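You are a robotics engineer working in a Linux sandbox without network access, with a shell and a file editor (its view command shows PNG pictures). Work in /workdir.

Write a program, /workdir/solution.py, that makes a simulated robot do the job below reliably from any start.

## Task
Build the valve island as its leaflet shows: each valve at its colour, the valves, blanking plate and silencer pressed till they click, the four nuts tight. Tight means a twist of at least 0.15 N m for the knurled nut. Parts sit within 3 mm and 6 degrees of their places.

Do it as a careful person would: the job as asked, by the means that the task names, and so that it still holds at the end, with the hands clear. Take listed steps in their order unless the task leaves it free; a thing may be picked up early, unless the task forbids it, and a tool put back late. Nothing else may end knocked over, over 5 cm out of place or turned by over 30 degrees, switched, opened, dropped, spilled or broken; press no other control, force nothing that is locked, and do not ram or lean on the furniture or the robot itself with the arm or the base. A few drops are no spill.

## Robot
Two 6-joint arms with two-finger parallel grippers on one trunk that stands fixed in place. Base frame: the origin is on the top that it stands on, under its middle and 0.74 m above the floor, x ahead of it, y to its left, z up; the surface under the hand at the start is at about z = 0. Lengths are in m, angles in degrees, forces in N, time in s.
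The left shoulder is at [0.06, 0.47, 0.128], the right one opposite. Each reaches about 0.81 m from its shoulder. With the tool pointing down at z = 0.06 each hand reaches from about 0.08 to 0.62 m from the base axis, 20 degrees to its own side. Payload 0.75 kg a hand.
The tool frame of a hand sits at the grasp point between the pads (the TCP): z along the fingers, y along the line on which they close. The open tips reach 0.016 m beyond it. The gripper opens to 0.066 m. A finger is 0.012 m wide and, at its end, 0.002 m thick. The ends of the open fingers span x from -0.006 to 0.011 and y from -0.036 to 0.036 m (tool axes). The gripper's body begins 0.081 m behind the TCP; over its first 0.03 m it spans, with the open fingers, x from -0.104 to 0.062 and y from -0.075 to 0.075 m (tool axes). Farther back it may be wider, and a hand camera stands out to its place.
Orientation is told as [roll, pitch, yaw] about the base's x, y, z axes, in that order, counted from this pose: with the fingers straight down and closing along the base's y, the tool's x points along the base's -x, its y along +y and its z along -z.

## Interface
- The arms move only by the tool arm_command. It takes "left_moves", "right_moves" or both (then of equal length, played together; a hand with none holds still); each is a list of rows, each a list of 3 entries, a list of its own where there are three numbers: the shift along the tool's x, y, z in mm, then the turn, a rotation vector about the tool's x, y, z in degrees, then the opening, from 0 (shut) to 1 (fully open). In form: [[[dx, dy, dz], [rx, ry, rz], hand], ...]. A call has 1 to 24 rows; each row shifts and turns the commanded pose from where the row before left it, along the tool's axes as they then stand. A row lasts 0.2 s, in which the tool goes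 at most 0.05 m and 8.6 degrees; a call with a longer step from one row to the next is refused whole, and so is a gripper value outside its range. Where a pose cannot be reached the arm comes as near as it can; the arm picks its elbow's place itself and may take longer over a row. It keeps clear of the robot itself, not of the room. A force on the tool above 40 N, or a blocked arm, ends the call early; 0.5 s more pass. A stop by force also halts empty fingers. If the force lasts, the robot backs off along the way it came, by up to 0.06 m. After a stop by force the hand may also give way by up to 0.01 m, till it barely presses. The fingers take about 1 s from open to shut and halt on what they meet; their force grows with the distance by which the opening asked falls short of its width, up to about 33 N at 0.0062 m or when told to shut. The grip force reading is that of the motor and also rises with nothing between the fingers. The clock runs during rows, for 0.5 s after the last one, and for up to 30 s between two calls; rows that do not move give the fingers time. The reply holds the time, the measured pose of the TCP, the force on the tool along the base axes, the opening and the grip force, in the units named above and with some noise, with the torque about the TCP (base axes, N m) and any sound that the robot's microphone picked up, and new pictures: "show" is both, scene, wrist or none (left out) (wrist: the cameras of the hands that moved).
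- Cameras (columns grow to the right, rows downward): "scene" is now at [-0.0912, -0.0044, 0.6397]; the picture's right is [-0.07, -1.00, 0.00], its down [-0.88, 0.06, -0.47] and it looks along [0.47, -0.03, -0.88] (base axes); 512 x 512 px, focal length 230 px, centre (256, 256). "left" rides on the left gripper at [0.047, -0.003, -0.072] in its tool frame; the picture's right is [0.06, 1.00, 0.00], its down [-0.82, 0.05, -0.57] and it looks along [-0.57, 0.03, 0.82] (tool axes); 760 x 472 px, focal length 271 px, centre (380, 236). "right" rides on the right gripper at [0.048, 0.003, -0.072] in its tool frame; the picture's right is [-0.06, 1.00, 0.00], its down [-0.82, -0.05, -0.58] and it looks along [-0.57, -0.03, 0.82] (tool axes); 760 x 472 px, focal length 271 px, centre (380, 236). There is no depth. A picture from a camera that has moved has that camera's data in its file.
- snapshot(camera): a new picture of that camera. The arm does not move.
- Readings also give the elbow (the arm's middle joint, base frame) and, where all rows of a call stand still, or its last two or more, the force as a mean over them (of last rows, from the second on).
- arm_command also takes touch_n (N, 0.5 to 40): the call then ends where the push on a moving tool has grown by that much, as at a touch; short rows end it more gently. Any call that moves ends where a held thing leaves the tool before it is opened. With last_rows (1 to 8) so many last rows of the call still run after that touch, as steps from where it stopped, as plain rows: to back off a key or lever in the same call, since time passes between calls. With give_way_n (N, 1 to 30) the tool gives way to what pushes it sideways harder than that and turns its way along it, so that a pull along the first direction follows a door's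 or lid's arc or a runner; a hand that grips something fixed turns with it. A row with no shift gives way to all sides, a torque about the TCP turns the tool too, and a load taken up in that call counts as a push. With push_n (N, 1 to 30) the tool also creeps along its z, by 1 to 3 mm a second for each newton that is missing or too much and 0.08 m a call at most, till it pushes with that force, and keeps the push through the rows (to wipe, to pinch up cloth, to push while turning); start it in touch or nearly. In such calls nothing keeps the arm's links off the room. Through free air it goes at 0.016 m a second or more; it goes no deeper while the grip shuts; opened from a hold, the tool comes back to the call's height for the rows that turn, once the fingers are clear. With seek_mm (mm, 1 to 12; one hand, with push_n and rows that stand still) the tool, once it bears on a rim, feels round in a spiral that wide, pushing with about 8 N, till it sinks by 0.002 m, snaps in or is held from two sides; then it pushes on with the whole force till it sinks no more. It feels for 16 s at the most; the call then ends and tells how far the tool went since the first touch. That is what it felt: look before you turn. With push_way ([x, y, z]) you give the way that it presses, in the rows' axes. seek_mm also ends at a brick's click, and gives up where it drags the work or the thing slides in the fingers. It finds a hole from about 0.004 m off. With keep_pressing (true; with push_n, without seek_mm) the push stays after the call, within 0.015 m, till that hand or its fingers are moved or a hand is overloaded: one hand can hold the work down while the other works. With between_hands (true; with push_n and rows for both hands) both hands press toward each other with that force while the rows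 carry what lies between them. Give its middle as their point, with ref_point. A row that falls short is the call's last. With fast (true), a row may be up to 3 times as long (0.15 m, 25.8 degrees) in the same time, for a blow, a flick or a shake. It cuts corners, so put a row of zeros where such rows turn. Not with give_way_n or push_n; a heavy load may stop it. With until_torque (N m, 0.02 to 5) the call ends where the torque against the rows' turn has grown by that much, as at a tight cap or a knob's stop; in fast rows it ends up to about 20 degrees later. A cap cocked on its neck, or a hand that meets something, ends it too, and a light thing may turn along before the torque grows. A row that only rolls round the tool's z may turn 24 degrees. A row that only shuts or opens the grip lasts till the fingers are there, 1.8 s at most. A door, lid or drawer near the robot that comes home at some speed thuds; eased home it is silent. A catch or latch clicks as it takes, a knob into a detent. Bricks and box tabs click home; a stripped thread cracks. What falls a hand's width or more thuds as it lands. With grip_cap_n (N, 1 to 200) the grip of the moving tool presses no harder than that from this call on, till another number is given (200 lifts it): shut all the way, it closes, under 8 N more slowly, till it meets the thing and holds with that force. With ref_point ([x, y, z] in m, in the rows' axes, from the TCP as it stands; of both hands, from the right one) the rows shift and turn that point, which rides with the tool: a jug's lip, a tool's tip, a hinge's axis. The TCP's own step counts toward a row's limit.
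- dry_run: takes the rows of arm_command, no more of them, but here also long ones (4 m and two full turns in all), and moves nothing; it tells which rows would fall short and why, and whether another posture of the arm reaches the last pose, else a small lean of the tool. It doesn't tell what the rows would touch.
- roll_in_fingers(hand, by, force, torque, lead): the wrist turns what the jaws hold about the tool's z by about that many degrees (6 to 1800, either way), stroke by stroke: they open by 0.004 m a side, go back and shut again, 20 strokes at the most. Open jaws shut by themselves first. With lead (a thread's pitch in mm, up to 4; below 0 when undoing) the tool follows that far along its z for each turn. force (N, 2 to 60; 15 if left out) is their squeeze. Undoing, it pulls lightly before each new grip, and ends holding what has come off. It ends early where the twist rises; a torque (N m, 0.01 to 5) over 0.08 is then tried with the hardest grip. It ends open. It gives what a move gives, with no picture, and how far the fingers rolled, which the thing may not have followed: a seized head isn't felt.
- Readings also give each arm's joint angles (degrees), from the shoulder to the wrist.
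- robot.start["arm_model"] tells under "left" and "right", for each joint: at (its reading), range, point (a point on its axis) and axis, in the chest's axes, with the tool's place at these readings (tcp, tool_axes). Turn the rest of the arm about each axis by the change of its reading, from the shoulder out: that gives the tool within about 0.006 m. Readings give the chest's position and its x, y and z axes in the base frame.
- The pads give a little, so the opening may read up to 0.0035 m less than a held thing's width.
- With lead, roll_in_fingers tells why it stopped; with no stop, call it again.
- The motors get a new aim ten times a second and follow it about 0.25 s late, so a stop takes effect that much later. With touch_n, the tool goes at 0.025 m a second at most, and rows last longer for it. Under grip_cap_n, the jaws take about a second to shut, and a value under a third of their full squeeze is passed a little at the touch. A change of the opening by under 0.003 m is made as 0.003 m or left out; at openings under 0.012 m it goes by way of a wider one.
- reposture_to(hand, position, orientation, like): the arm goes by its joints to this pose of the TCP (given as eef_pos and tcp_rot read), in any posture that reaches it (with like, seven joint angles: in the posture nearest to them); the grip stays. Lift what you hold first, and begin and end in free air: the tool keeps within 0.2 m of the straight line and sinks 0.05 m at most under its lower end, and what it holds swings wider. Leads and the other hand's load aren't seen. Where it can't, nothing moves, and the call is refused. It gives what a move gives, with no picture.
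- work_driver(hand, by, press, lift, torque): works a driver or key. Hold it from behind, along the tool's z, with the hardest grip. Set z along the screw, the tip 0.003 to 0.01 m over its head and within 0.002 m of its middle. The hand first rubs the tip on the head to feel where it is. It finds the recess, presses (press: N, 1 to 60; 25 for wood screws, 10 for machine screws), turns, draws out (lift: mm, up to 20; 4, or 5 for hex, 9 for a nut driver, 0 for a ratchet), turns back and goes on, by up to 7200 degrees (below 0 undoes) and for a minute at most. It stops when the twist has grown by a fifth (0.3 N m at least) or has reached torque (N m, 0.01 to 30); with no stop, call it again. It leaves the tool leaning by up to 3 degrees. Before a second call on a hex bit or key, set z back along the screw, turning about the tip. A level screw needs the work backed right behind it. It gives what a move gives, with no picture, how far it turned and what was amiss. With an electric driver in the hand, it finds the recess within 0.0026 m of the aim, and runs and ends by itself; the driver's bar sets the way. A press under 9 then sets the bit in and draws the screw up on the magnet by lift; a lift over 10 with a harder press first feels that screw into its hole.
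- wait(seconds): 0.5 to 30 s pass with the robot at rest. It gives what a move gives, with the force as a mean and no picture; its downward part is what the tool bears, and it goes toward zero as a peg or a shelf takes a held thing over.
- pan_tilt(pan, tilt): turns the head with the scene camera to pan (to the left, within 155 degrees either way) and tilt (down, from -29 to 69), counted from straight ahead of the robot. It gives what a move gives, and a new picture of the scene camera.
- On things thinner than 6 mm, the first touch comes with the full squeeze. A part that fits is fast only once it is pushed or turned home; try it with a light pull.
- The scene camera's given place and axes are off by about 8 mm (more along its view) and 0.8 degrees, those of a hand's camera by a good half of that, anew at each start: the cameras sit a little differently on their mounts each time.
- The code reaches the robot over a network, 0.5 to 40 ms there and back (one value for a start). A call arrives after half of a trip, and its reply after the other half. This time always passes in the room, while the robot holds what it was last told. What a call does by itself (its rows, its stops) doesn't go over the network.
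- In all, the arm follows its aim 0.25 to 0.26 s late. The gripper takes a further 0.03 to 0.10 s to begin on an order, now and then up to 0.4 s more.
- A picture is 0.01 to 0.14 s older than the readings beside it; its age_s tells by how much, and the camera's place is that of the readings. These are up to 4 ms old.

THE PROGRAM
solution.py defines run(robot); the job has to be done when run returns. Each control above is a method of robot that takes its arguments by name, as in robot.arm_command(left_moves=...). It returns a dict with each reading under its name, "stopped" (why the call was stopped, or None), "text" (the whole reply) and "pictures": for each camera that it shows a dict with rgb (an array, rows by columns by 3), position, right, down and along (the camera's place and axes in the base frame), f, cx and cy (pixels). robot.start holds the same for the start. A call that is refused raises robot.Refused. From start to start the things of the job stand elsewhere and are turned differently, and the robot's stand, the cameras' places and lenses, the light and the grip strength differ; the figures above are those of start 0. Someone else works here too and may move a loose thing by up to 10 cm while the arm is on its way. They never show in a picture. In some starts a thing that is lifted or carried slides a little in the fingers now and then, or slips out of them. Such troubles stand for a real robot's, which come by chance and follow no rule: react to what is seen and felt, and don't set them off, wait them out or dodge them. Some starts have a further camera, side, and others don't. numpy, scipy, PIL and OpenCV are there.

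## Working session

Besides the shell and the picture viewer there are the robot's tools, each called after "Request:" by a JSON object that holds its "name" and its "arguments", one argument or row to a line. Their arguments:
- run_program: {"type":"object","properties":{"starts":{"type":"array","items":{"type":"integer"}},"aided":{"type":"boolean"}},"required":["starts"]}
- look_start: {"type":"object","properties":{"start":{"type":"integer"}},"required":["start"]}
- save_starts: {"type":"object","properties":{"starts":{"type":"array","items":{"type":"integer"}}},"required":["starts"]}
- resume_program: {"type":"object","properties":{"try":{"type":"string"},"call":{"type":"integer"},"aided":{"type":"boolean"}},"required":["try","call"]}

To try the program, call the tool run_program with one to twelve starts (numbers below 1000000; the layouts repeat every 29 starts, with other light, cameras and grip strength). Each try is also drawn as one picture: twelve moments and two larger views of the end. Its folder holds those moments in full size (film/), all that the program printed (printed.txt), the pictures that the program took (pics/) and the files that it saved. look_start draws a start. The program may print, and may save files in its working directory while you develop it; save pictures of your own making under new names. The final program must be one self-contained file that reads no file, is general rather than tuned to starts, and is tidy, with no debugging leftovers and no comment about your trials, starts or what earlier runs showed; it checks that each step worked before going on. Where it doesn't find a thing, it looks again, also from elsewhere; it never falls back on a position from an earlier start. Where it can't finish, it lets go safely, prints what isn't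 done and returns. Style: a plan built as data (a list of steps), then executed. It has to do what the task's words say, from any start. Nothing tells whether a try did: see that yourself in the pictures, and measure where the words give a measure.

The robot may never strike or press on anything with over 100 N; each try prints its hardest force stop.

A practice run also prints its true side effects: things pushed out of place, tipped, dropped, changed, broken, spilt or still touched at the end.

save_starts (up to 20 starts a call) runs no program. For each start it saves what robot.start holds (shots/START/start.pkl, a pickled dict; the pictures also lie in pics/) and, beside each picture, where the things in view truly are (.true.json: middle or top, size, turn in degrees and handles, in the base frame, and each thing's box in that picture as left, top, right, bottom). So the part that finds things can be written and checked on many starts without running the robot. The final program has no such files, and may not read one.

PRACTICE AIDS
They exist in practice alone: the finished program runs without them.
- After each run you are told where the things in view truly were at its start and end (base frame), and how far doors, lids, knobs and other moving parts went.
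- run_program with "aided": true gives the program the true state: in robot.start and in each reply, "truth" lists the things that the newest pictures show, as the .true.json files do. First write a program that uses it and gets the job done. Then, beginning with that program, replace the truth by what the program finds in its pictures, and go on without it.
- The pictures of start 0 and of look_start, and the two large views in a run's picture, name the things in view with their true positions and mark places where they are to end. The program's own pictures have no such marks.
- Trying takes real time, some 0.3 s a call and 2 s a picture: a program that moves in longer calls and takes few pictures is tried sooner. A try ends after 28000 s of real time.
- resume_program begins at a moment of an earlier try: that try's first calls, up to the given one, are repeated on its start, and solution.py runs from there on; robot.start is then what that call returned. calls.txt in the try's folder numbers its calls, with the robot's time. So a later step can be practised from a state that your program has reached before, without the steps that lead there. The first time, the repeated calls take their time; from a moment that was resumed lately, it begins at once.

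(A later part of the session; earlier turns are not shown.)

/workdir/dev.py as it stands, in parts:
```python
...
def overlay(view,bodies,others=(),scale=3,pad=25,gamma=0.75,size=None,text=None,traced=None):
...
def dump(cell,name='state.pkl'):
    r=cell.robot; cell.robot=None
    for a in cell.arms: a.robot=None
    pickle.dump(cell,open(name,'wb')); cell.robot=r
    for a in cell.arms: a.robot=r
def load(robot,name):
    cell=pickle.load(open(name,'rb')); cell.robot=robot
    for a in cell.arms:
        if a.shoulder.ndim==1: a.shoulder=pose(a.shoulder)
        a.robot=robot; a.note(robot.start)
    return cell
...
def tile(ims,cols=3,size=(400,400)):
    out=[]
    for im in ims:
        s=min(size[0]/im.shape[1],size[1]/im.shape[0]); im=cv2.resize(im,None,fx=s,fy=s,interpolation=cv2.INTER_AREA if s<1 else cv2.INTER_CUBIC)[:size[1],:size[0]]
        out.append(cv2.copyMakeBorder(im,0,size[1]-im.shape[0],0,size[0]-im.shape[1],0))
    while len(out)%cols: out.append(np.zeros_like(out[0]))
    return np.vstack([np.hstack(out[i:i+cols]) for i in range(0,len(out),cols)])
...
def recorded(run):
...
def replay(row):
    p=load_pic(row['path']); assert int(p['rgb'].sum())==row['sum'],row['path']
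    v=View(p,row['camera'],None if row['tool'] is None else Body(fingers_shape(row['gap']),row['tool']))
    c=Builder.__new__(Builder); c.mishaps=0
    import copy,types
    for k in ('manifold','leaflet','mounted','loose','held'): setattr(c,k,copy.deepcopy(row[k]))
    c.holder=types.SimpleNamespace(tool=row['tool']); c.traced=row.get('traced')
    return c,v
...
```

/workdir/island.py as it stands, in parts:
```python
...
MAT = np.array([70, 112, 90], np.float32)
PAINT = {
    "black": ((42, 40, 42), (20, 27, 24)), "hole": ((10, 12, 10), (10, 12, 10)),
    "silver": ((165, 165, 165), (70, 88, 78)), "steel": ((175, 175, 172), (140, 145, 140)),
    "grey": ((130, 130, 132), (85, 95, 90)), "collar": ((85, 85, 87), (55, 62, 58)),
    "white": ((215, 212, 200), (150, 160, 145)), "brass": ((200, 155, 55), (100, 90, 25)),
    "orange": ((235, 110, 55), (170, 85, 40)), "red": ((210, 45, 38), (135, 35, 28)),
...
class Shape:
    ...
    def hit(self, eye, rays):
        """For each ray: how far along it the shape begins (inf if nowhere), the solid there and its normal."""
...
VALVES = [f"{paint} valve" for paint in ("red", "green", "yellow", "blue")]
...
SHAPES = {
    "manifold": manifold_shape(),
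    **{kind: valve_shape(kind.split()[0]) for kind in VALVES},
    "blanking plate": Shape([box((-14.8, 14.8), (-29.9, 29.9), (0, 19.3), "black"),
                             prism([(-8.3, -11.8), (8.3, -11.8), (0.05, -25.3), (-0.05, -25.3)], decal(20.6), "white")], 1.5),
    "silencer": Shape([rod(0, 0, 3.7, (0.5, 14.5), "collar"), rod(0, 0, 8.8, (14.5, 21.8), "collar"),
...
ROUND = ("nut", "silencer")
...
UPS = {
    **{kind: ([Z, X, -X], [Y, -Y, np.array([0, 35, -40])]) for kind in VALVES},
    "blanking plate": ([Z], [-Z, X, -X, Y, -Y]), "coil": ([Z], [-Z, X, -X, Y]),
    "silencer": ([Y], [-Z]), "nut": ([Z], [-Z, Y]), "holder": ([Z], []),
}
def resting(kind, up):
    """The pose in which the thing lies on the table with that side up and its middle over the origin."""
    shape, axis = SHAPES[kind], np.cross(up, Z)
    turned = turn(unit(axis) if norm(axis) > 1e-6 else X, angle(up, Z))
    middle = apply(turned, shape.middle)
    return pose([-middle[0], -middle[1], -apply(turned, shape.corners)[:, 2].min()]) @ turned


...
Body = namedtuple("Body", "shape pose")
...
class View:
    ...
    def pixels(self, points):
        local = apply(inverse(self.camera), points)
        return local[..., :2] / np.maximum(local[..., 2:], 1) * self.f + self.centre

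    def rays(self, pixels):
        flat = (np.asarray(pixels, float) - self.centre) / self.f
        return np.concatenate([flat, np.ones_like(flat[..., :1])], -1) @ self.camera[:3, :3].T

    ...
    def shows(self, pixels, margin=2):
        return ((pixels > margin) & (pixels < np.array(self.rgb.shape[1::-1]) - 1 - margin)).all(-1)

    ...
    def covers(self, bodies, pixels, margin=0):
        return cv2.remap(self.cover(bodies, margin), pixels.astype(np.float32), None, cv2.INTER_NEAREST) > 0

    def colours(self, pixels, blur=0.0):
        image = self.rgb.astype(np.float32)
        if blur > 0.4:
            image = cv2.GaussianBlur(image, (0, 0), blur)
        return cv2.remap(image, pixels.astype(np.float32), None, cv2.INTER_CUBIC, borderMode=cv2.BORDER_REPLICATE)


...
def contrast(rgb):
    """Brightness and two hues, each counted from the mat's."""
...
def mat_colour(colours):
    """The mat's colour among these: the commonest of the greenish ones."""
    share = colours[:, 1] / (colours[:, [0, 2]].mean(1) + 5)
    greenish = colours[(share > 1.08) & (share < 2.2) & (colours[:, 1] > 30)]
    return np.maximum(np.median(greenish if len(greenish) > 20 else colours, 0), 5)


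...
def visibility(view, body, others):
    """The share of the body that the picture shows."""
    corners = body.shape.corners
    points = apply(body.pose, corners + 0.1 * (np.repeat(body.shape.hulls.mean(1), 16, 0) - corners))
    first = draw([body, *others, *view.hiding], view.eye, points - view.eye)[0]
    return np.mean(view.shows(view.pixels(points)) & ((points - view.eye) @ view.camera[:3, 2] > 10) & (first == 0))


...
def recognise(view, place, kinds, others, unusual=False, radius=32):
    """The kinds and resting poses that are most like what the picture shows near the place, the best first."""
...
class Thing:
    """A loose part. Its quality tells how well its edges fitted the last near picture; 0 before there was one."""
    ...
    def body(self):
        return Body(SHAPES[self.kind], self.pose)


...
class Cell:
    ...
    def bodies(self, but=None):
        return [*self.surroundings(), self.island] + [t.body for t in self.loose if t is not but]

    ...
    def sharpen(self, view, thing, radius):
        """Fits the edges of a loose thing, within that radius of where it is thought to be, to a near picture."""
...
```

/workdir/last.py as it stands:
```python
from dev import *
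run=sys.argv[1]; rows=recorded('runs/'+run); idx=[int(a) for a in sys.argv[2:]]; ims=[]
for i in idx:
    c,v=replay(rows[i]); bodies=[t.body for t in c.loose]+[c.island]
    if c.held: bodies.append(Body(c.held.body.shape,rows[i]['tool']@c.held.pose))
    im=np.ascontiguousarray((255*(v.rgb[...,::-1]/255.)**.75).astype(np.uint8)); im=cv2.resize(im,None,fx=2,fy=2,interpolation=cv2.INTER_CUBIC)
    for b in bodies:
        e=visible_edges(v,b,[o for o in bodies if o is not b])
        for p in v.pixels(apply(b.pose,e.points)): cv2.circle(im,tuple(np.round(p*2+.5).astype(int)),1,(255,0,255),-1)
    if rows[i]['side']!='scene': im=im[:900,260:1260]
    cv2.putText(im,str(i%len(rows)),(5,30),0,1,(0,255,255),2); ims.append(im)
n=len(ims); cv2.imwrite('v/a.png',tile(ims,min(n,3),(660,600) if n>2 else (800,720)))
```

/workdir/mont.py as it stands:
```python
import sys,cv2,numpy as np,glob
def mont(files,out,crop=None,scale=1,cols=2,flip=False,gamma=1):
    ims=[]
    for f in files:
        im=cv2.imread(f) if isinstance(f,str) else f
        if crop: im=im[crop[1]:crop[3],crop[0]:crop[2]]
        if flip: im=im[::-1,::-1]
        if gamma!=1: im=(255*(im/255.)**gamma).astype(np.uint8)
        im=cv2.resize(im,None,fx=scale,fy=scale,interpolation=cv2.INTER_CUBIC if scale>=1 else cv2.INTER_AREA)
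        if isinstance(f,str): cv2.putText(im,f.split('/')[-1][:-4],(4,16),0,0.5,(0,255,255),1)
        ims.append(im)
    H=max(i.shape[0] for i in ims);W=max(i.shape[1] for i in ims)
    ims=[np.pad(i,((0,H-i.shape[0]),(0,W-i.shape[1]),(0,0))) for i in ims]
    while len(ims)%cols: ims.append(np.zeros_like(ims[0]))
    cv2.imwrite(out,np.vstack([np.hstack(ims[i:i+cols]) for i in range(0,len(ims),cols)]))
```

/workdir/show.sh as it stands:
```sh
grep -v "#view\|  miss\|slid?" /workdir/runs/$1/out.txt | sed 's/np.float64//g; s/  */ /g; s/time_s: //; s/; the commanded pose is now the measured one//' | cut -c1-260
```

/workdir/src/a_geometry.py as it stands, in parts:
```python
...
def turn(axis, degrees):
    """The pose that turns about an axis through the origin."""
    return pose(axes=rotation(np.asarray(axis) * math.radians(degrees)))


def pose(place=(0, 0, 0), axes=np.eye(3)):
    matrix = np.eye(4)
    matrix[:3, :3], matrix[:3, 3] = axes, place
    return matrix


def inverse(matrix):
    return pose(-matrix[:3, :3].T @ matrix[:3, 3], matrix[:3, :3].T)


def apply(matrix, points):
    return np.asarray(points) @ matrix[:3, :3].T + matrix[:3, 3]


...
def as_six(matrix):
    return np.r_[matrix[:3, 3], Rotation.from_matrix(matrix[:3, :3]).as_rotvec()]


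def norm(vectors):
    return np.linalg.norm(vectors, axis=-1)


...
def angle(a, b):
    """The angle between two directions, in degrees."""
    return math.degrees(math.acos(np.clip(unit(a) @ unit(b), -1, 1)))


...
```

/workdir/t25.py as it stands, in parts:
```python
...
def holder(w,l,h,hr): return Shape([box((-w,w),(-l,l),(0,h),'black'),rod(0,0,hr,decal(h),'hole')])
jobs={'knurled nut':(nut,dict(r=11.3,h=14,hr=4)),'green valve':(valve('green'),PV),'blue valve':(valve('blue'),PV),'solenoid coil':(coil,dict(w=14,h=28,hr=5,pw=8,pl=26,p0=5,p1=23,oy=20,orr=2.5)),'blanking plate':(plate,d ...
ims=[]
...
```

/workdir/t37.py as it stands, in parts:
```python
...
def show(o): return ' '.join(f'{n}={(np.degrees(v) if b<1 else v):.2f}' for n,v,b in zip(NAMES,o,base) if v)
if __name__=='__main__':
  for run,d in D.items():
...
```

View /workdir/runs/036_start23/film.png

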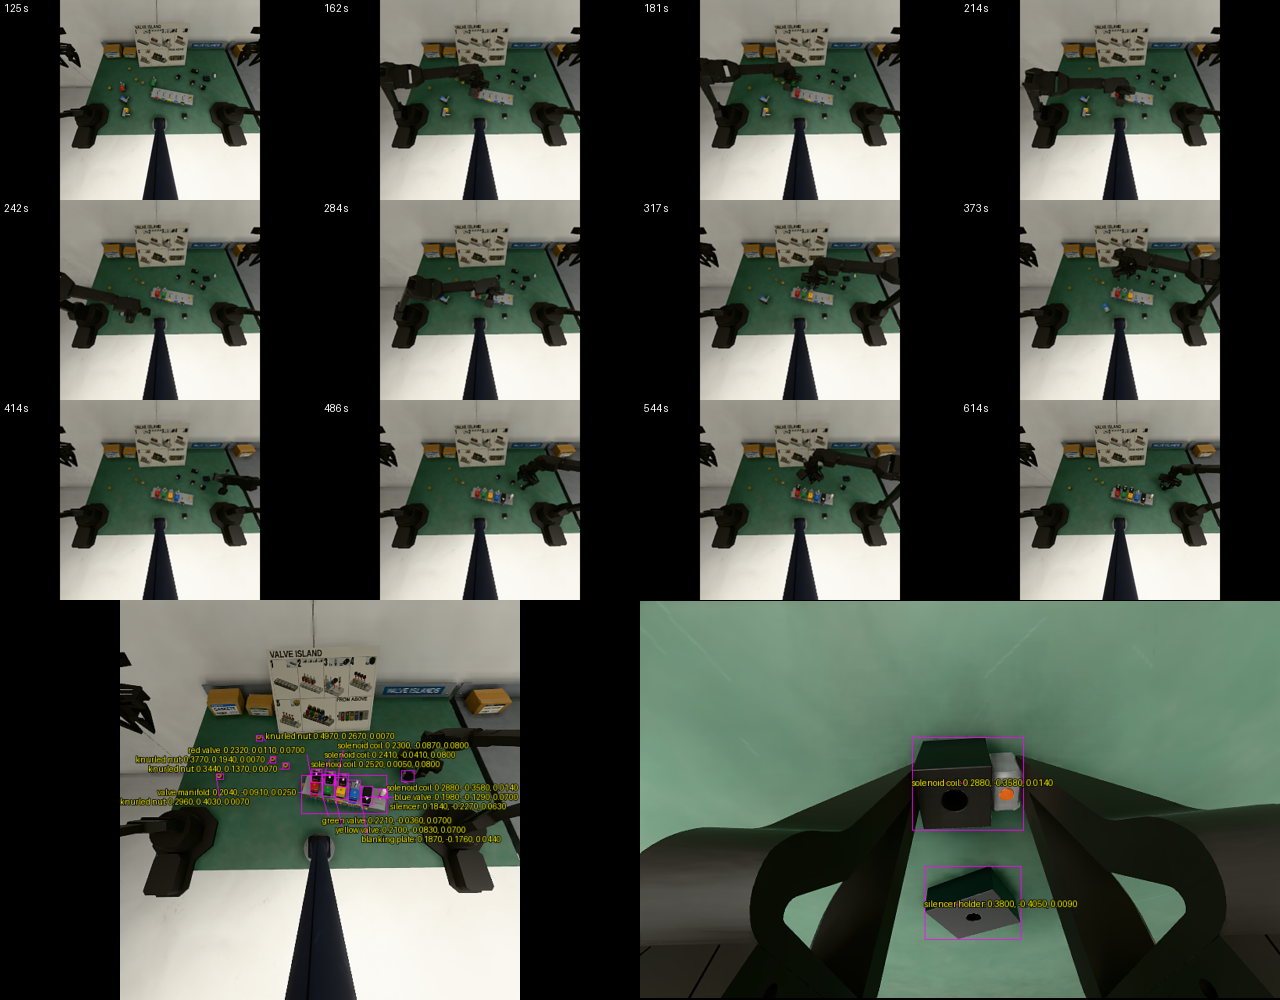

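```bash
cd /workdir && grep -n "#view\|STEP\|identify" runs/036_start23/out.txt | sed 's/np.float64//g' | tail -50 | cut -c1-150
```

```text
67:#view 16 right
70:#view 17 right
72:#view 18 right
79:#view 19 right
88:#view 20 right
92:STEP silencer
94:#view 21 right
95:   identify [ 424. -482.    0.] [('silencer', 0.87, (0.71)), ('silencer', 0.85, (0.49)), ('coil', 0.39, (0.12))]
96:#view 22 right
99:#view 23 right
101:#view 24 right
108:#view 25 right
117:#view 26 right
121:STEP blanking plate
123:#view 27 right
124:   identify [ 468. -313.    0.] [('blanking plate', 0.75, (0.57)), ('coil', 0.72, (0.22)), ('coil', 0.7, (0.24))]
125:#view 28 right
128:#view 29 right
130:#view 30 right
138:#view 31 right
148:#view 32 right
152:STEP red coil
154:#view 33 right
155:   identify [ 293. -347.    0.] [('coil', 0.74, (0.55)), ('coil', 0.73, (0.6)), ('holder', 0.67, (0.14))]
157:#view 34 right
158:   identify [ 398. -157.    0.] [('coil', 0.83, (0.71)), ('coil', 0.82, (0.71)), ('holder', 0.69, (0.21))]
159:#view 35 right
162:#view 36 right
164:#view 37 right
169:#view 38 right
176:#view 39 right
180:STEP green coil
182:#view 40 right
183:   identify [ 337. -272.    0.] [('coil', 0.88, (0.77)), ('coil', 0.87, (0.77)), ('blanking plate', 0.72, (0.32))]
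184:#view 41 right
187:#view 42 right
189:#view 43 right
195:#view 44 right
202:#view 45 right
206:STEP yellow coil
208:#view 46 right
209:   identify [  57. -173.    0.] [('coil', 0.91, (0.8)), ('coil', 0.82, (0.69)), ('blanking plate', 0.74, (0.3))]
210:#view 47 right
213:#view 48 right
215:#view 49 right
221:#view 50 right
230:#view 51 right
234:STEP blue coil
236:#view 52 right
237:#view 53 right
```

```bash
cd /workdir && python last.py 036_start23 33 52 53
```

```text
(no output)
```

View /workdir/v/a.png

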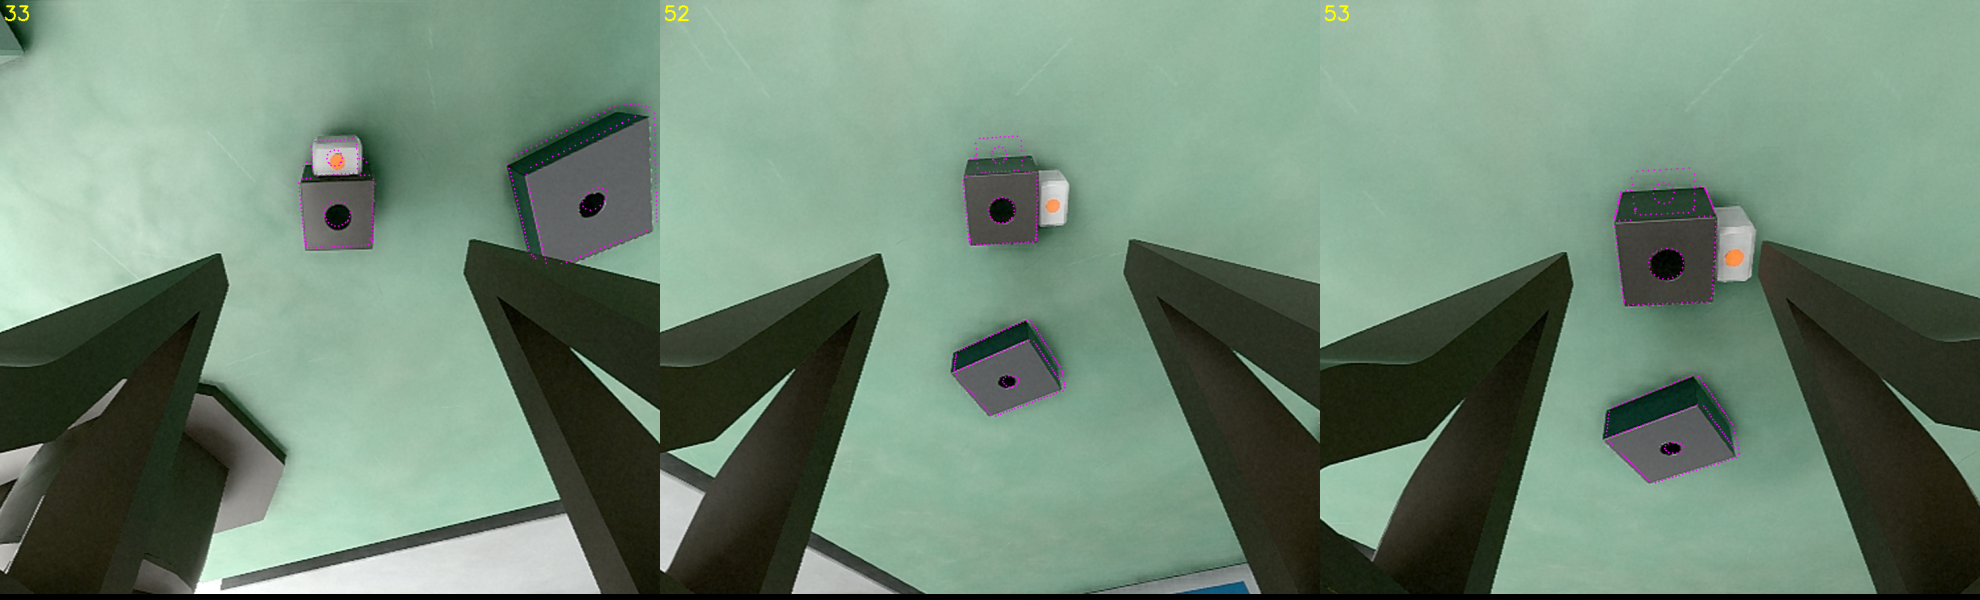

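```bash
cd /workdir && grep -n "THING\|#view" runs/029_start36/out.txt | sed 's/np.float64//g' | head -50 | cut -c1-260; ls runs/029_start36 runs/029_start36/pics | head -80; cat t38.py | head -50; cat shots/7/pics/*scene.true.json | head -c 1500
```

```text
1:#view 0 scene
2:#view 1 left
4:#view 2 left
6:#view 3 left
8:#view 4 left
10:#view 5 left
12:#view 6 left
14:#view 7 left
16:#view 8 left
18:#view 9 left
20:#view 10 left
22:#view 11 right
24:#view 12 right
26:#view 13 right
28:#view 14 right
30:#view 15 right
32:#view 16 right
34:#view 17 right
36:#view 18 right
38:#view 19 right
40:#view 20 right
43:#view 21 scene
61:THING coil [ 168.   -147.46   14.  ] left
62:#view 22 left
63:#view 23 left
64:THING coil [ 422.35 -131.46   14.  ] left
65:#view 24 left
66:#view 25 left
67:THING green valve [138.8  95.2  15.1] left
68:#view 26 left
69:#view 27 left
70:THING blue valve [291.52 164.32  15.1 ] left
71:#view 28 left
72:#view 29 left
73:THING yellow valve [ 96.09 188.48  15.1 ] left
74:#view 30 left
75:#view 31 left
76:THING nut [375.67 191.67   7.  ] left
77:#view 32 left
78:#view 33 left
79:THING nut [447.53 222.     7.  ] left
80:#view 34 left
81:#view 35 left
82:THING red valve [360.48 306.75  15.1 ] left
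83:#view 36 left
84:#view 37 left
85:THING nut [480.61 318.61   7.  ] left
86:#view 38 left
87:#view 39 left
88:THING nut [360. 460.   7.] left
runs/029_start36:
calls.txt
film
film.png
out.txt
pics
printed.txt
solution.py
state.pkl
state0.pkl
views.pkl

runs/029_start36/pics:
000_left.json
000_left.png
000_right.json
000_right.png
000_scene.json
000_scene.png
006_scene.json
006_scene.png
009_left.json
009_left.png
012_left.json
012_left.png
014_left.json
014_left.png
017_left.json
017_left.png
019_left.json
019_left.png
022_left.json
022_left.png
024_left.json
024_left.png
027_left.json
027_left.png
029_left.json
029_left.png
032_left.json
032_left.png
038_right.json
038_right.png
042_right.json
042_right.png
045_right.json
045_right.png
047_right.json
047_right.png
050_right.json
050_right.png
054_right.json
054_right.png
057_right.json
057_right.png
059_right.json
059_right.png
062_right.json
062_right.png
064_right.json
064_right.png
067_scene.json
067_scene.png
073_left.json
073_left.png
075_left.json
075_left.png
079_left.json
079_left.png
082_left.json
082_left.png
084_left.json
084_left.png
086_left.json
086_left.png
090_left.json
090_left.png
092_left.json
092_left.png
095_left.json
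from dev import *
import types,inspect
D=pickle.load(open('wide.pkl','rb'))
src=inspect.getsource(I.calibrate)
def variant(sz,tilt,j23):
    ns=dict(vars(I)); exec(src.replace('1.5, 0.006, 0.006]',f'{sz}, {tilt}, {tilt}]').replace('1.5, 0.3, 0.3',f'1.5, {j23}, {j23}'),ns); return ns['calibrate']
for run,d in D.items():
    for v in ((.01,.0001,.6),(1.5,.006,.3),(.01,.006,.3),(.01,.006,.1),(1.5,.003,.3)):
        arms={s:types.SimpleNamespace(side=s,told_mount=d['mount'][s]) for s in SHOULDER}
        S=[Sighting(arms[s],r,seen,sharp) for k,s,r,seen,sharp in d['S'] if k==0]
        M,miss=variant(*v)(list(arms.values()),S,d['T'][0]); zs=[]
        for k in range(1,len(d['T'])):
            A=np.zeros((3,3)); b=np.zeros(3); m=SHAPES[d['K'][k]].middle
            for kk,s,r,seen,_ in d['S']:
                if kk==k:
                    cam=forward(arms[s].shoulder,r+arms[s].offsets)@arms[s].mount; u=unit(apply(cam@seen,m)-cam[:3,3]); P=np.eye(3)-np.outer(u,u); A+=P; b+=P@cam[:3,3]
            zs.append(np.linalg.solve(A,b)[2]-apply(d['T'][k],m)[2])
        print(run,v,'miss',np.sqrt((miss**2).mean()).round(2),'z rms',np.sqrt(np.mean(np.square(zs))).round(2),np.abs(zs).max().round(1),[np.r_[np.degrees(a.offsets[1:3]),six(SHOULDER[a.side],a.shoulder)[:5]].round(1).tolist() for a in arms.values()])
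{"time_s": 0.0, "things": [{"name": "valve manifold", "centre": [0.3, -0.118, 0.025], "size": [0.319, 0.09, 0.05], "yaw": -86.0, "tilt": 0, "foot_top_z": [0.0, 0.05], "box": [241, 213, 332, 243]}, {"name": "solenoid coil", "centre": [0.162, -0.151, 0.014], "size": [0.028, 0.04, 0.028], "yaw": -62.0, "tilt": 0, "foot_top_z": [0.0, 0.028], "box": [293, 257, 306, 272]}, {"name": "solenoid coil", "centre": [0.417, -0.137, 0.014], "size": [0.028, 0.04, 0.028], "yaw": 5.0, "tilt": 0, "foot_top_z": [0.0, 0.028], "box": [282, 199, 294, 209]}, {"name": "solenoid coil", "centre": [0.205, -0.461, 0.014], "size": [0.028, 0.04, 0.028], "yaw": 37.0, "tilt": 0, "foot_top_z": [0.0, 0.028], "box": [379, 243, 395, 256]}, {"name": "solenoid coil", "centre": [0.426, -0.505, 0.014], "size": [0.028, 0.04, 0.028], "yaw": 90.0, "tilt": 0, "foot_top_z": [0.0, 0.028], "box": [373, 194, 386, 206]}, {"name": "red valve", "centre": [0.363, 0.307, 0.015], "size": [0.03, 0.06, 0.072], "yaw": -94.0, "tilt": 90, "foot_top_z": [0.0, 0.03], "box": [164, 209, 186, 229]}, {"name": "knurled nut", "centre": [0.45, 0.219, 0.007], "size": [0.023, 0.023, 0.014], "yaw": 160.0, "tilt": 0, "foot_top_z": [0.0, 0.014], "box": [196, 197, 202, 203]}, {"name": "green valve", "centre": [0.137, 0.093, 0.015], "size": [0.03, 0.06, 0.072], "yaw": -51.0, "tilt": 90, "foot_top_z": [0.0, 0.03], "box": [216, 262, 238, 282]}, {"name": "knurled nut", "centre": [0.377, 0.191, 0.007], "size": [0.023, 0.023, 0.014], "yaw": -112.0, "tilt"
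```

```bash
cd /workdir && cat > mkset.py <<'E'
from dev import *
NAMES={'solenoid coil':'coil','knurled nut':'nut','silencer holder':'holder'}
def truths(start):
    out={}
    for f in glob.glob(f'shots/{start%29}/pics/*.true.json'):
        for t in json.load(open(f))['things']:
            k=NAMES.get(t['name'],t['name'])
            if k in UPS: out[k,tuple(t['centre'])]=(k,np.array(t['centre'])*1000,t['yaw'],t['tilt'])
    return list(out.values())
if __name__=='__main__':
    S=[]
    for run in ('028_start31','028_start34','028_start42','029_start23','029_start36'):
        rows=recorded('runs/'+run); T=truths(int(run.split('start')[1]))
        for i,r in enumerate(rows):
            if r['side']=='scene' or not r['loose']: continue
            c,v=replay(r)
            for t in c.loose:
                d=norm(t.middle-v.eye)
                if d<260 and visibility(v,t.body,c.bodies(but=t))>.85:
                    near=min(T,key=lambda x:norm((x[1]-t.middle)[:2]))
                    S.append((run,i,c.loose.index(t),t.kind,round(d),near if norm((near[1]-t.middle)[:2])<25 else None))
    pickle.dump(S,open('set.pkl','wb')); print(len(S))
    from collections import Counter
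    print(Counter((s[3],s[5] and s[5][0]) for s in S))
E
python mkset.py; python - <<'E'
import json,glob
print([ (t['name'],t['centre'],t['yaw']) for f in glob.glob('/workdir/shots/23/pics/*.true.json') for t in json.load(open(f))['things'] if 'holder' in t['name']])
E
```

```text
292
Counter({('coil', 'coil'): 83, ('nut', 'nut'): 80, ('red valve', 'red valve'): 20, ('green valve', 'green valve'): 20, ('blue valve', 'blue valve'): 20, ('blanking plate', 'blanking plate'): 18, ('yellow valve', 'yellow valve'): 16, ('silencer', 'silencer'): 14, ('holder', None): 12, ('nut', None): 5, ('holder', 'holder'): 4})
[]
```

```bash
cd /workdir && cat > t40.py <<'E'
from dev import *
from collections import defaultdict
S=pickle.load(open('set.pkl','rb')); R={}; stats=defaultdict(list); G=[]
for run,i,j,kind,d,tr in S:
    if run not in R: R[run]=recorded('runs/'+run)
    if tr is None and kind!='holder': continue
    c,v=replay(R[run][i]); t=c.loose[j]
    if kind=='coil': t.pose=pose(t.middle*[1,1,0])@turn(Z,tr[2])@resting(kind,Z)
    c.sharpen(v,t,12)
    G.append((run,i,j,kind,d,t.pose,t.quality))
    if t.quality<.5: continue
    px=v.pixels(apply(t.pose,t.body.shape.corners)); lo,hi=px.min(0)-25,px.max(0)+25
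    grid=np.stack(np.meshgrid(np.arange(lo[0],hi[0]),np.arange(lo[1],hi[1])),-1)
    clear=v.shows(grid)&~v.covers(c.bodies(but=t)+v.hiding,grid,4)
    col=v.colours(grid,.7); rays=v.rays(grid).reshape(-1,3)
    depth,solid,normal=t.body.shape.hit(apply(inverse(t.pose),v.eye),rays@t.pose[:3,:3])
    inside=np.isfinite(depth).reshape(clear.shape); up=(normal@t.pose[2,:3]>.5).reshape(clear.shape); solid=solid.reshape(clear.shape)
    out=clear&~(cv2.dilate(inside.astype(np.uint8),np.ones((5,5)))>0)
    f=contrast(col*MAT/mat_colour(col[out]))
    stats['mat',0].append(f[out&(cv2.dilate(inside.astype(np.uint8),np.ones((17,17)))>0)][::7])
    for s in np.unique(solid[inside]):
        for u in (0,1):
            m=cv2.erode((inside&(solid==s)&(up==u)).astype(np.uint8),np.ones((3,3)))>0
            m&=clear
            if m.sum()>8: stats[t.body.shape.solids[s].paint,u].append(f[m][np.random.randint(m.sum(),size=30)])
pickle.dump(G,open('good.pkl','wb'))
print(np.percentile([g[-1] for g in G],[1,5,10,25,50]))
for k in sorted(stats):
    a=np.vstack(stats[k]); print(k,len(stats[k]),'model',contrast(np.array(PAINT[k[0]][1-k[1]],np.float32)) if k[0]!='mat' else '',*[np.percentile(a[:,n],[3,50,97]) for n in range(3)])
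E
time python t40.py
```

```text
[0.49 0.64 0.68 0.72 0.81]
('black', 0) 169 model [-1.1   0.17  0.11] [-1.2  -1.2  -0.49] [-0.38 -0.14  0.16] [-0.37 -0.05  0.18]
('black', 1) 164 model [-0.67  0.38  0.21] [-0.87 -0.36  0.18] [0.13 0.22 0.33] [0.05 0.12 0.2 ]
('blue', 0) 30 model [-0.17 -0.18  0.8 ] [-0.79 -0.28  0.2 ] [-0.42 -0.31  0.02] [0.39 0.76 0.93]
('blue', 1) 33 model [ 0.23 -0.11  0.87] [-0.09  0.28  0.47] [-0.27 -0.08  0.1 ] [0.44 0.73 0.88]
('brass', 0) 92 model [-0.21  0.45 -0.48] [-1.03 -0.59  0.01] [0.   0.19 0.42] [-0.88 -0.76 -0.37]
('brass', 1) 101 model [ 0.38  0.6  -0.39] [0.09 0.37 0.73] [0.2  0.41 0.61] [-0.47 -0.35 -0.05]
('collar', 0) 19 model [-0.39  0.26  0.13] [-1.2  -0.89 -0.33] [-0.24  0.06  0.19] [-0.18  0.08  0.22]
('collar', 1) 28 model [-0.05  0.35  0.2 ] [-0.69 -0.07  0.3 ] [0.15 0.2  0.26] [0.11 0.14 0.18]
('green', 0) 22 model [-0.48 -0.7  -0.69] [-1.2  -0.72 -0.18] [-1.09 -0.84 -0.2 ] [-0.92 -0.66 -0.23]
('green', 1) 28 model [-0.05 -0.57 -0.58] [-0.4   0.04  0.43] [-0.73 -0.45 -0.01] [-0.64 -0.43 -0.08]
('grey', 0) 75 model [-0.01  0.26  0.14] [-1.2  -0.3   0.34] [-0.08  0.13  0.28] [-0.12  0.1   0.18]
('grey', 1) 77 model [0.33 0.35 0.19] [-0.34  0.42  0.58] [0.12 0.21 0.36] [0.07 0.13 0.2 ]
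('hole', 1) 158 model [-1.2   0.27  0.1 ] [-1.2  -1.2  -0.93] [-0.03  0.35  0.84] [-0.74 -0.01  0.28]
('mat', 0) 284 model  [-1.2 -0.1  0.2] [-0.31 -0.01  0.06] [-0.3  -0.    0.04]
('orange', 1) 62 model [ 0.35  1.07 -0.14] [0.04 0.23 0.38] [0.29 0.75 1.15] [-0.46 -0.14  0.04]
('red', 0) 28 model [-0.28  1.2   0.11] [-1.06 -0.51  0.01] [0.66 1.2  1.2 ] [-0.15 -0.02  0.14]
('red', 1) 25 model [0.07 1.2  0.13] [-0.27  0.05  0.42] [0.61 1.17 1.2 ] [0.02 0.1  0.13]
('silver', 0) 60 model [-0.13  0.18  0.09] [-0.94 -0.35  0.21] [-0.18  0.04  0.25] [-0.16  0.04  0.18]
('silver', 1) 73 model [0.55 0.35 0.18] [0.09 0.53 0.82] [0.13 0.21 0.31] [0.07 0.14 0.22]
('steel', 0) 104 model [0.41 0.32 0.15] [-0.76 -0.2   0.75] [-0.14  0.13  0.38] [-0.23  0.04  0.23]
('steel', 1) 112 model [0.6  0.35 0.17] [-0.19  0.42  0.89] [0.14 0.22 0.32] [0.02 0.11 0.2 ]
('white', 0) 10 model [0.47 0.3  0.1 ] [-1.03  0.25  0.82] [0.08 0.21 0.26] [-0.04  0.06  0.12]
('white', 1) 32 model [0.78 0.36 0.14] [0.33 0.68 0.92] [0.14 0.22 0.3 ] [0.05 0.1  0.18]
('yellow', 0) 25 model [ 0.13  0.57 -0.58] [-0.42 -0.11  0.41] [0.28 0.41 0.58] [-0.9  -0.81 -0.33]
('yellow', 1) 32 model [ 0.48  0.63 -0.51] [0.01 0.42 0.72] [0.26 0.41 0.6 ] [-0.77 -0.4  -0.14]
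real	0m50.163s
user	0m46.876s
sys	0m1.275s
```

```bash
cd /workdir && cat > t41.py <<'E'
from dev import *
from collections import Counter
G=pickle.load(open('good.pkl','rb')); R={}
def same(kind,a,b):
    if norm(apply(a,SHAPES[kind].middle)-apply(b,SHAPES[kind].middle))>6: return False
    if kind in ROUND: return angle(a[:3,2],b[:3,2])<20
    if kind=='holder': return True
    return norm(as_six(inverse(a)@b)[3:])<.3
def evaluate(tag,step=3):
    rng=np.random.default_rng(0); res=[]; t0=time.time()
    for run,i,j,kind,d,where,q in G[::step]:
        if q<.5: continue
        if run not in R: R[run]=recorded('runs/'+run)
        c,v=replay(R[run][i]); t=c.loose.pop(j)
        place=(apply(where,SHAPES[kind].middle)+rng.uniform(-8,8,3))*[1,1,0]
        m=I.recognise(v,place,UPS,c.bodies())
        ok=[x.likeness for x in m if x.kind==kind and same(kind,x.pose,where)]; bad=[x for x in m if not(x.kind==kind and same(kind,x.pose,where))]
        res.append((max(ok,default=0),bad[0].likeness if bad else 0,kind,bad and bad[0].kind,run[-2:],i))
    a=np.array([r[:2] for r in res]); mar=a[:,0]-a[:,1]
    print(tag,len(a),'wrong',(mar<0).sum(),'margin',np.percentile(mar,[5,10,25,50]),'true',np.percentile(a[:,0],[2,5,10,50]),'t',round((time.time()-t0)/len(a),2))
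    print('   ',[(round(r[0],2),round(r[1],2),*r[2:]) for r in sorted(res,key=lambda r:r[0]-r[1])[:7]],flush=True)
if __name__=='__main__':
    old=I.contrast
    for w in eval(sys.argv[1]):
        I.contrast=lambda rgb,w=w: (np.clip(old(rgb),-w[2],w[2])*[w[0],w[1],w[1]]).astype(np.float32) if len(w)==3 else np.tanh(old(rgb)/[w[0],w[1],w[1]]).astype(np.float32)*np.array([w[2],1,1],np.float32)
        evaluate(w)
E
(python t41.py "[(1,1,1.2),(.4,1,1.2)]" > o1.txt & python t41.py "[(.7,.25,.7,0),(.5,.2,.5,0)]" > o2.txt; wait); cat o1.txt o2.txt | sed 's/np.float64//g'
```

```text
(1, 1, 1.2) 95 wrong 21 margin [-0.73 -0.7   0.01  0.09] true [0.   0.   0.   0.78] t 1.04
    [(0, 0.85, 'coil', 'coil', '34', 49), (0, 0.83, 'coil', 'coil', '42', 39), (0, 0.75, 'coil', 'coil', '36', 50), (0, 0.74, 'red valve', 'blanking plate', '23', 27), (0, 0.74, 'coil', 'coil', '34', 44), (0, 0.73, 'coil', 'coil', '31', 40), (0, 0.71, 'coil', 'coil', '34', 41)]
(0.4, 1, 1.2) 95 wrong 9 margin [-0.63  0.01  0.07  0.15] true [0.   0.   0.62 0.81] t 1.06
    [(0, 0.84, 'red valve', 'red valve', '31', 24), (0, 0.69, 'coil', 'coil', '42', 39), (0, 0.69, 'coil', 'coil', '36', 50), (0, 0.68, 'coil', 'coil', '34', 49), (0, 0.67, 'coil', 'coil', '31', 40), (0, 0.62, 'red valve', 'red valve', '23', 27), (0, 0.46, 'silencer', 'coil', '36', 44)]
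(0.7, 0.25, 0.7, 0) 95 wrong 24 margin [-0.63 -0.55 -0.    0.08] true [0.   0.   0.   0.82] t 1.09
    [(0, 0.77, 'coil', 'coil', '31', 40), (0, 0.7, 'silencer', 'silencer', '31', 33), (0, 0.68, 'coil', 'silencer', '34', 41), (0, 0.64, 'coil', 'silencer', '34', 45), (0, 0.64, 'coil', 'red valve', '34', 22), (0, 0.63, 'coil', 'silencer', '36', 47), (0, 0.6, 'red valve', 'blanking plate', '23', 27)]
(0.5, 0.2, 0.5, 0) 95 wrong 32 margin [-0.74 -0.69 -0.08  0.07] true [0.   0.   0.   0.82] t 1.08
    [(0, 0.84, 'holder', 'coil', '42', 44), (0, 0.79, 'red valve', 'silencer', '36', 37), (0, 0.78, 'coil', 'coil', '31', 40), (0, 0.75, 'coil', 'silencer', '42', 39), (0, 0.75, 'coil', 'silencer', '34', 44), (0, 0.74, 'holder', 'coil', '34', 23), (0, 0.74, 'yellow valve', 'silencer', '36', 55)]
```

```bash
cd /workdir && cat > t42.py <<'E'
from dev import *
G=pickle.load(open('good.pkl','rb')); R={}; ims=[]
want=eval(sys.argv[1])
for run,i,j,kind,d,where,q in G:
    if (kind,run[-2:],i) in want:
        if run not in R: R[run]=recorded('runs/'+run)
        c,v=replay(R[run][i]); ims.append(overlay(v,[Body(SHAPES[kind],where)],pad=30,size=(330,330),gamma=1,text=f'{run[-2:]} {i} q{q:.2f} d{d}'))
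cv2.imwrite('v/a.png',tile(ims,5,(330,330)))
E
python t42.py "[('coil','34',49),('coil','42',39),('coil','36',50),('red valve','23',27),('coil','34',44),('coil','31',40),('red valve','31',24),('silencer','36',44),('silencer','31',33),('yellow valve','36',55),('red valve','36',37)]"
```

```text
(no output)
```

View /workdir/v/a.png

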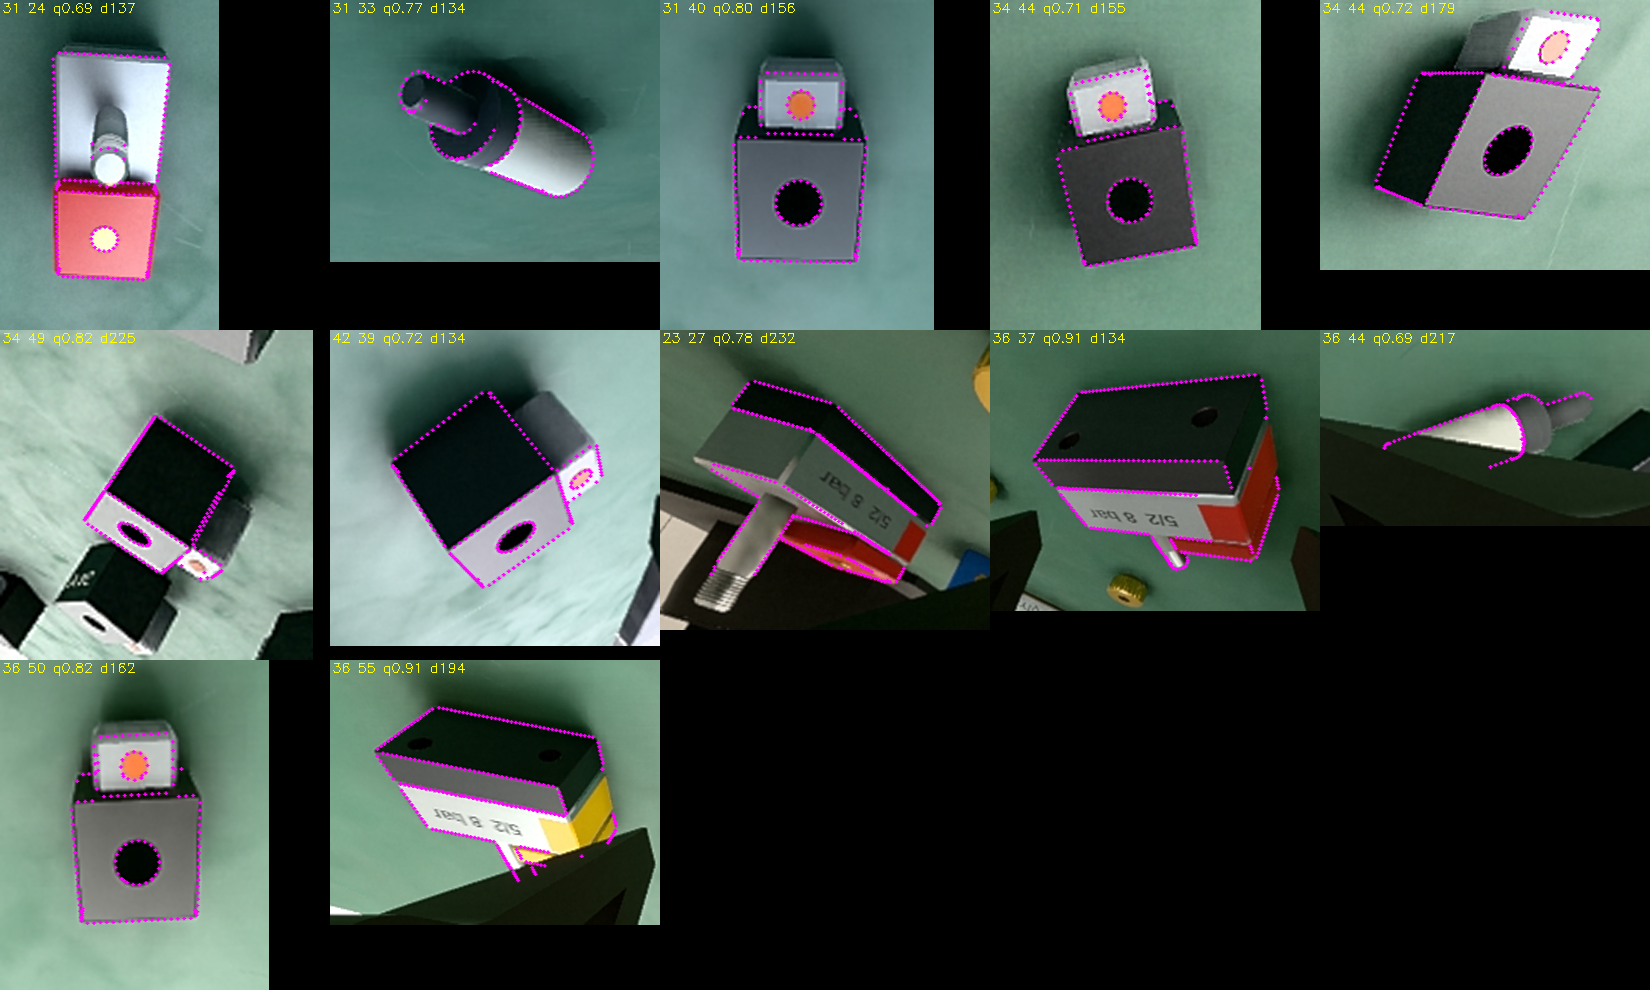

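```bash
cd /workdir && cat > t43.py <<'E'
from dev import *
from t41 import same
G=pickle.load(open('good.pkl','rb')); R={}; out=[]; part=int(sys.argv[1]); rng=np.random.default_rng(0)
old=I.contrast
for run,i,j,kind,d,where,q in G[part::3]:
    if q<.5: continue
    if run not in R: R[run]=recorded('runs/'+run)
    c,v=replay(R[run][i]); t=c.loose.pop(j)
    place=(apply(where,SHAPES[kind].middle)+rng.uniform(-8,8,3))*[1,1,0]
    I.contrast=lambda rgb: old(rgb)*np.array([.5,1,1],np.float32)
    m=[(x.kind,x.pose) for x in I.recognise(v,place,UPS,c.bodies(),True)]
    I.contrast=old
    m.append((kind,where))
    if kind=='coil': m+=[(kind,where@turn(Z,a)) for a in (90,180,270)]
    if kind=='blanking plate': m+=[(kind,where@turn(Z,180)),(kind,where@pose(Z*20)@turn(X,180))]
    if kind=='nut': m+=[(kind,where@pose(Z*14)@turn(X,180))]
    if 'valve' in kind: m+=[(k,where) for k in VALVES if k!=kind]
    H=[]
    for k,p in m:
        th=Thing(k,p); c.sharpen(v,th,4); H.append((k,th.pose,th.quality,k==kind and same(k,th.pose,where)))
    out.append((run,i,j,kind,H))
pickle.dump(out,open(f'cands{part}.pkl','wb'))
E
time (python t43.py 0 & python t43.py 1; wait)
```

```text
real	3m42.306s
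user	7m13.880s
sys	0m4.625s
```

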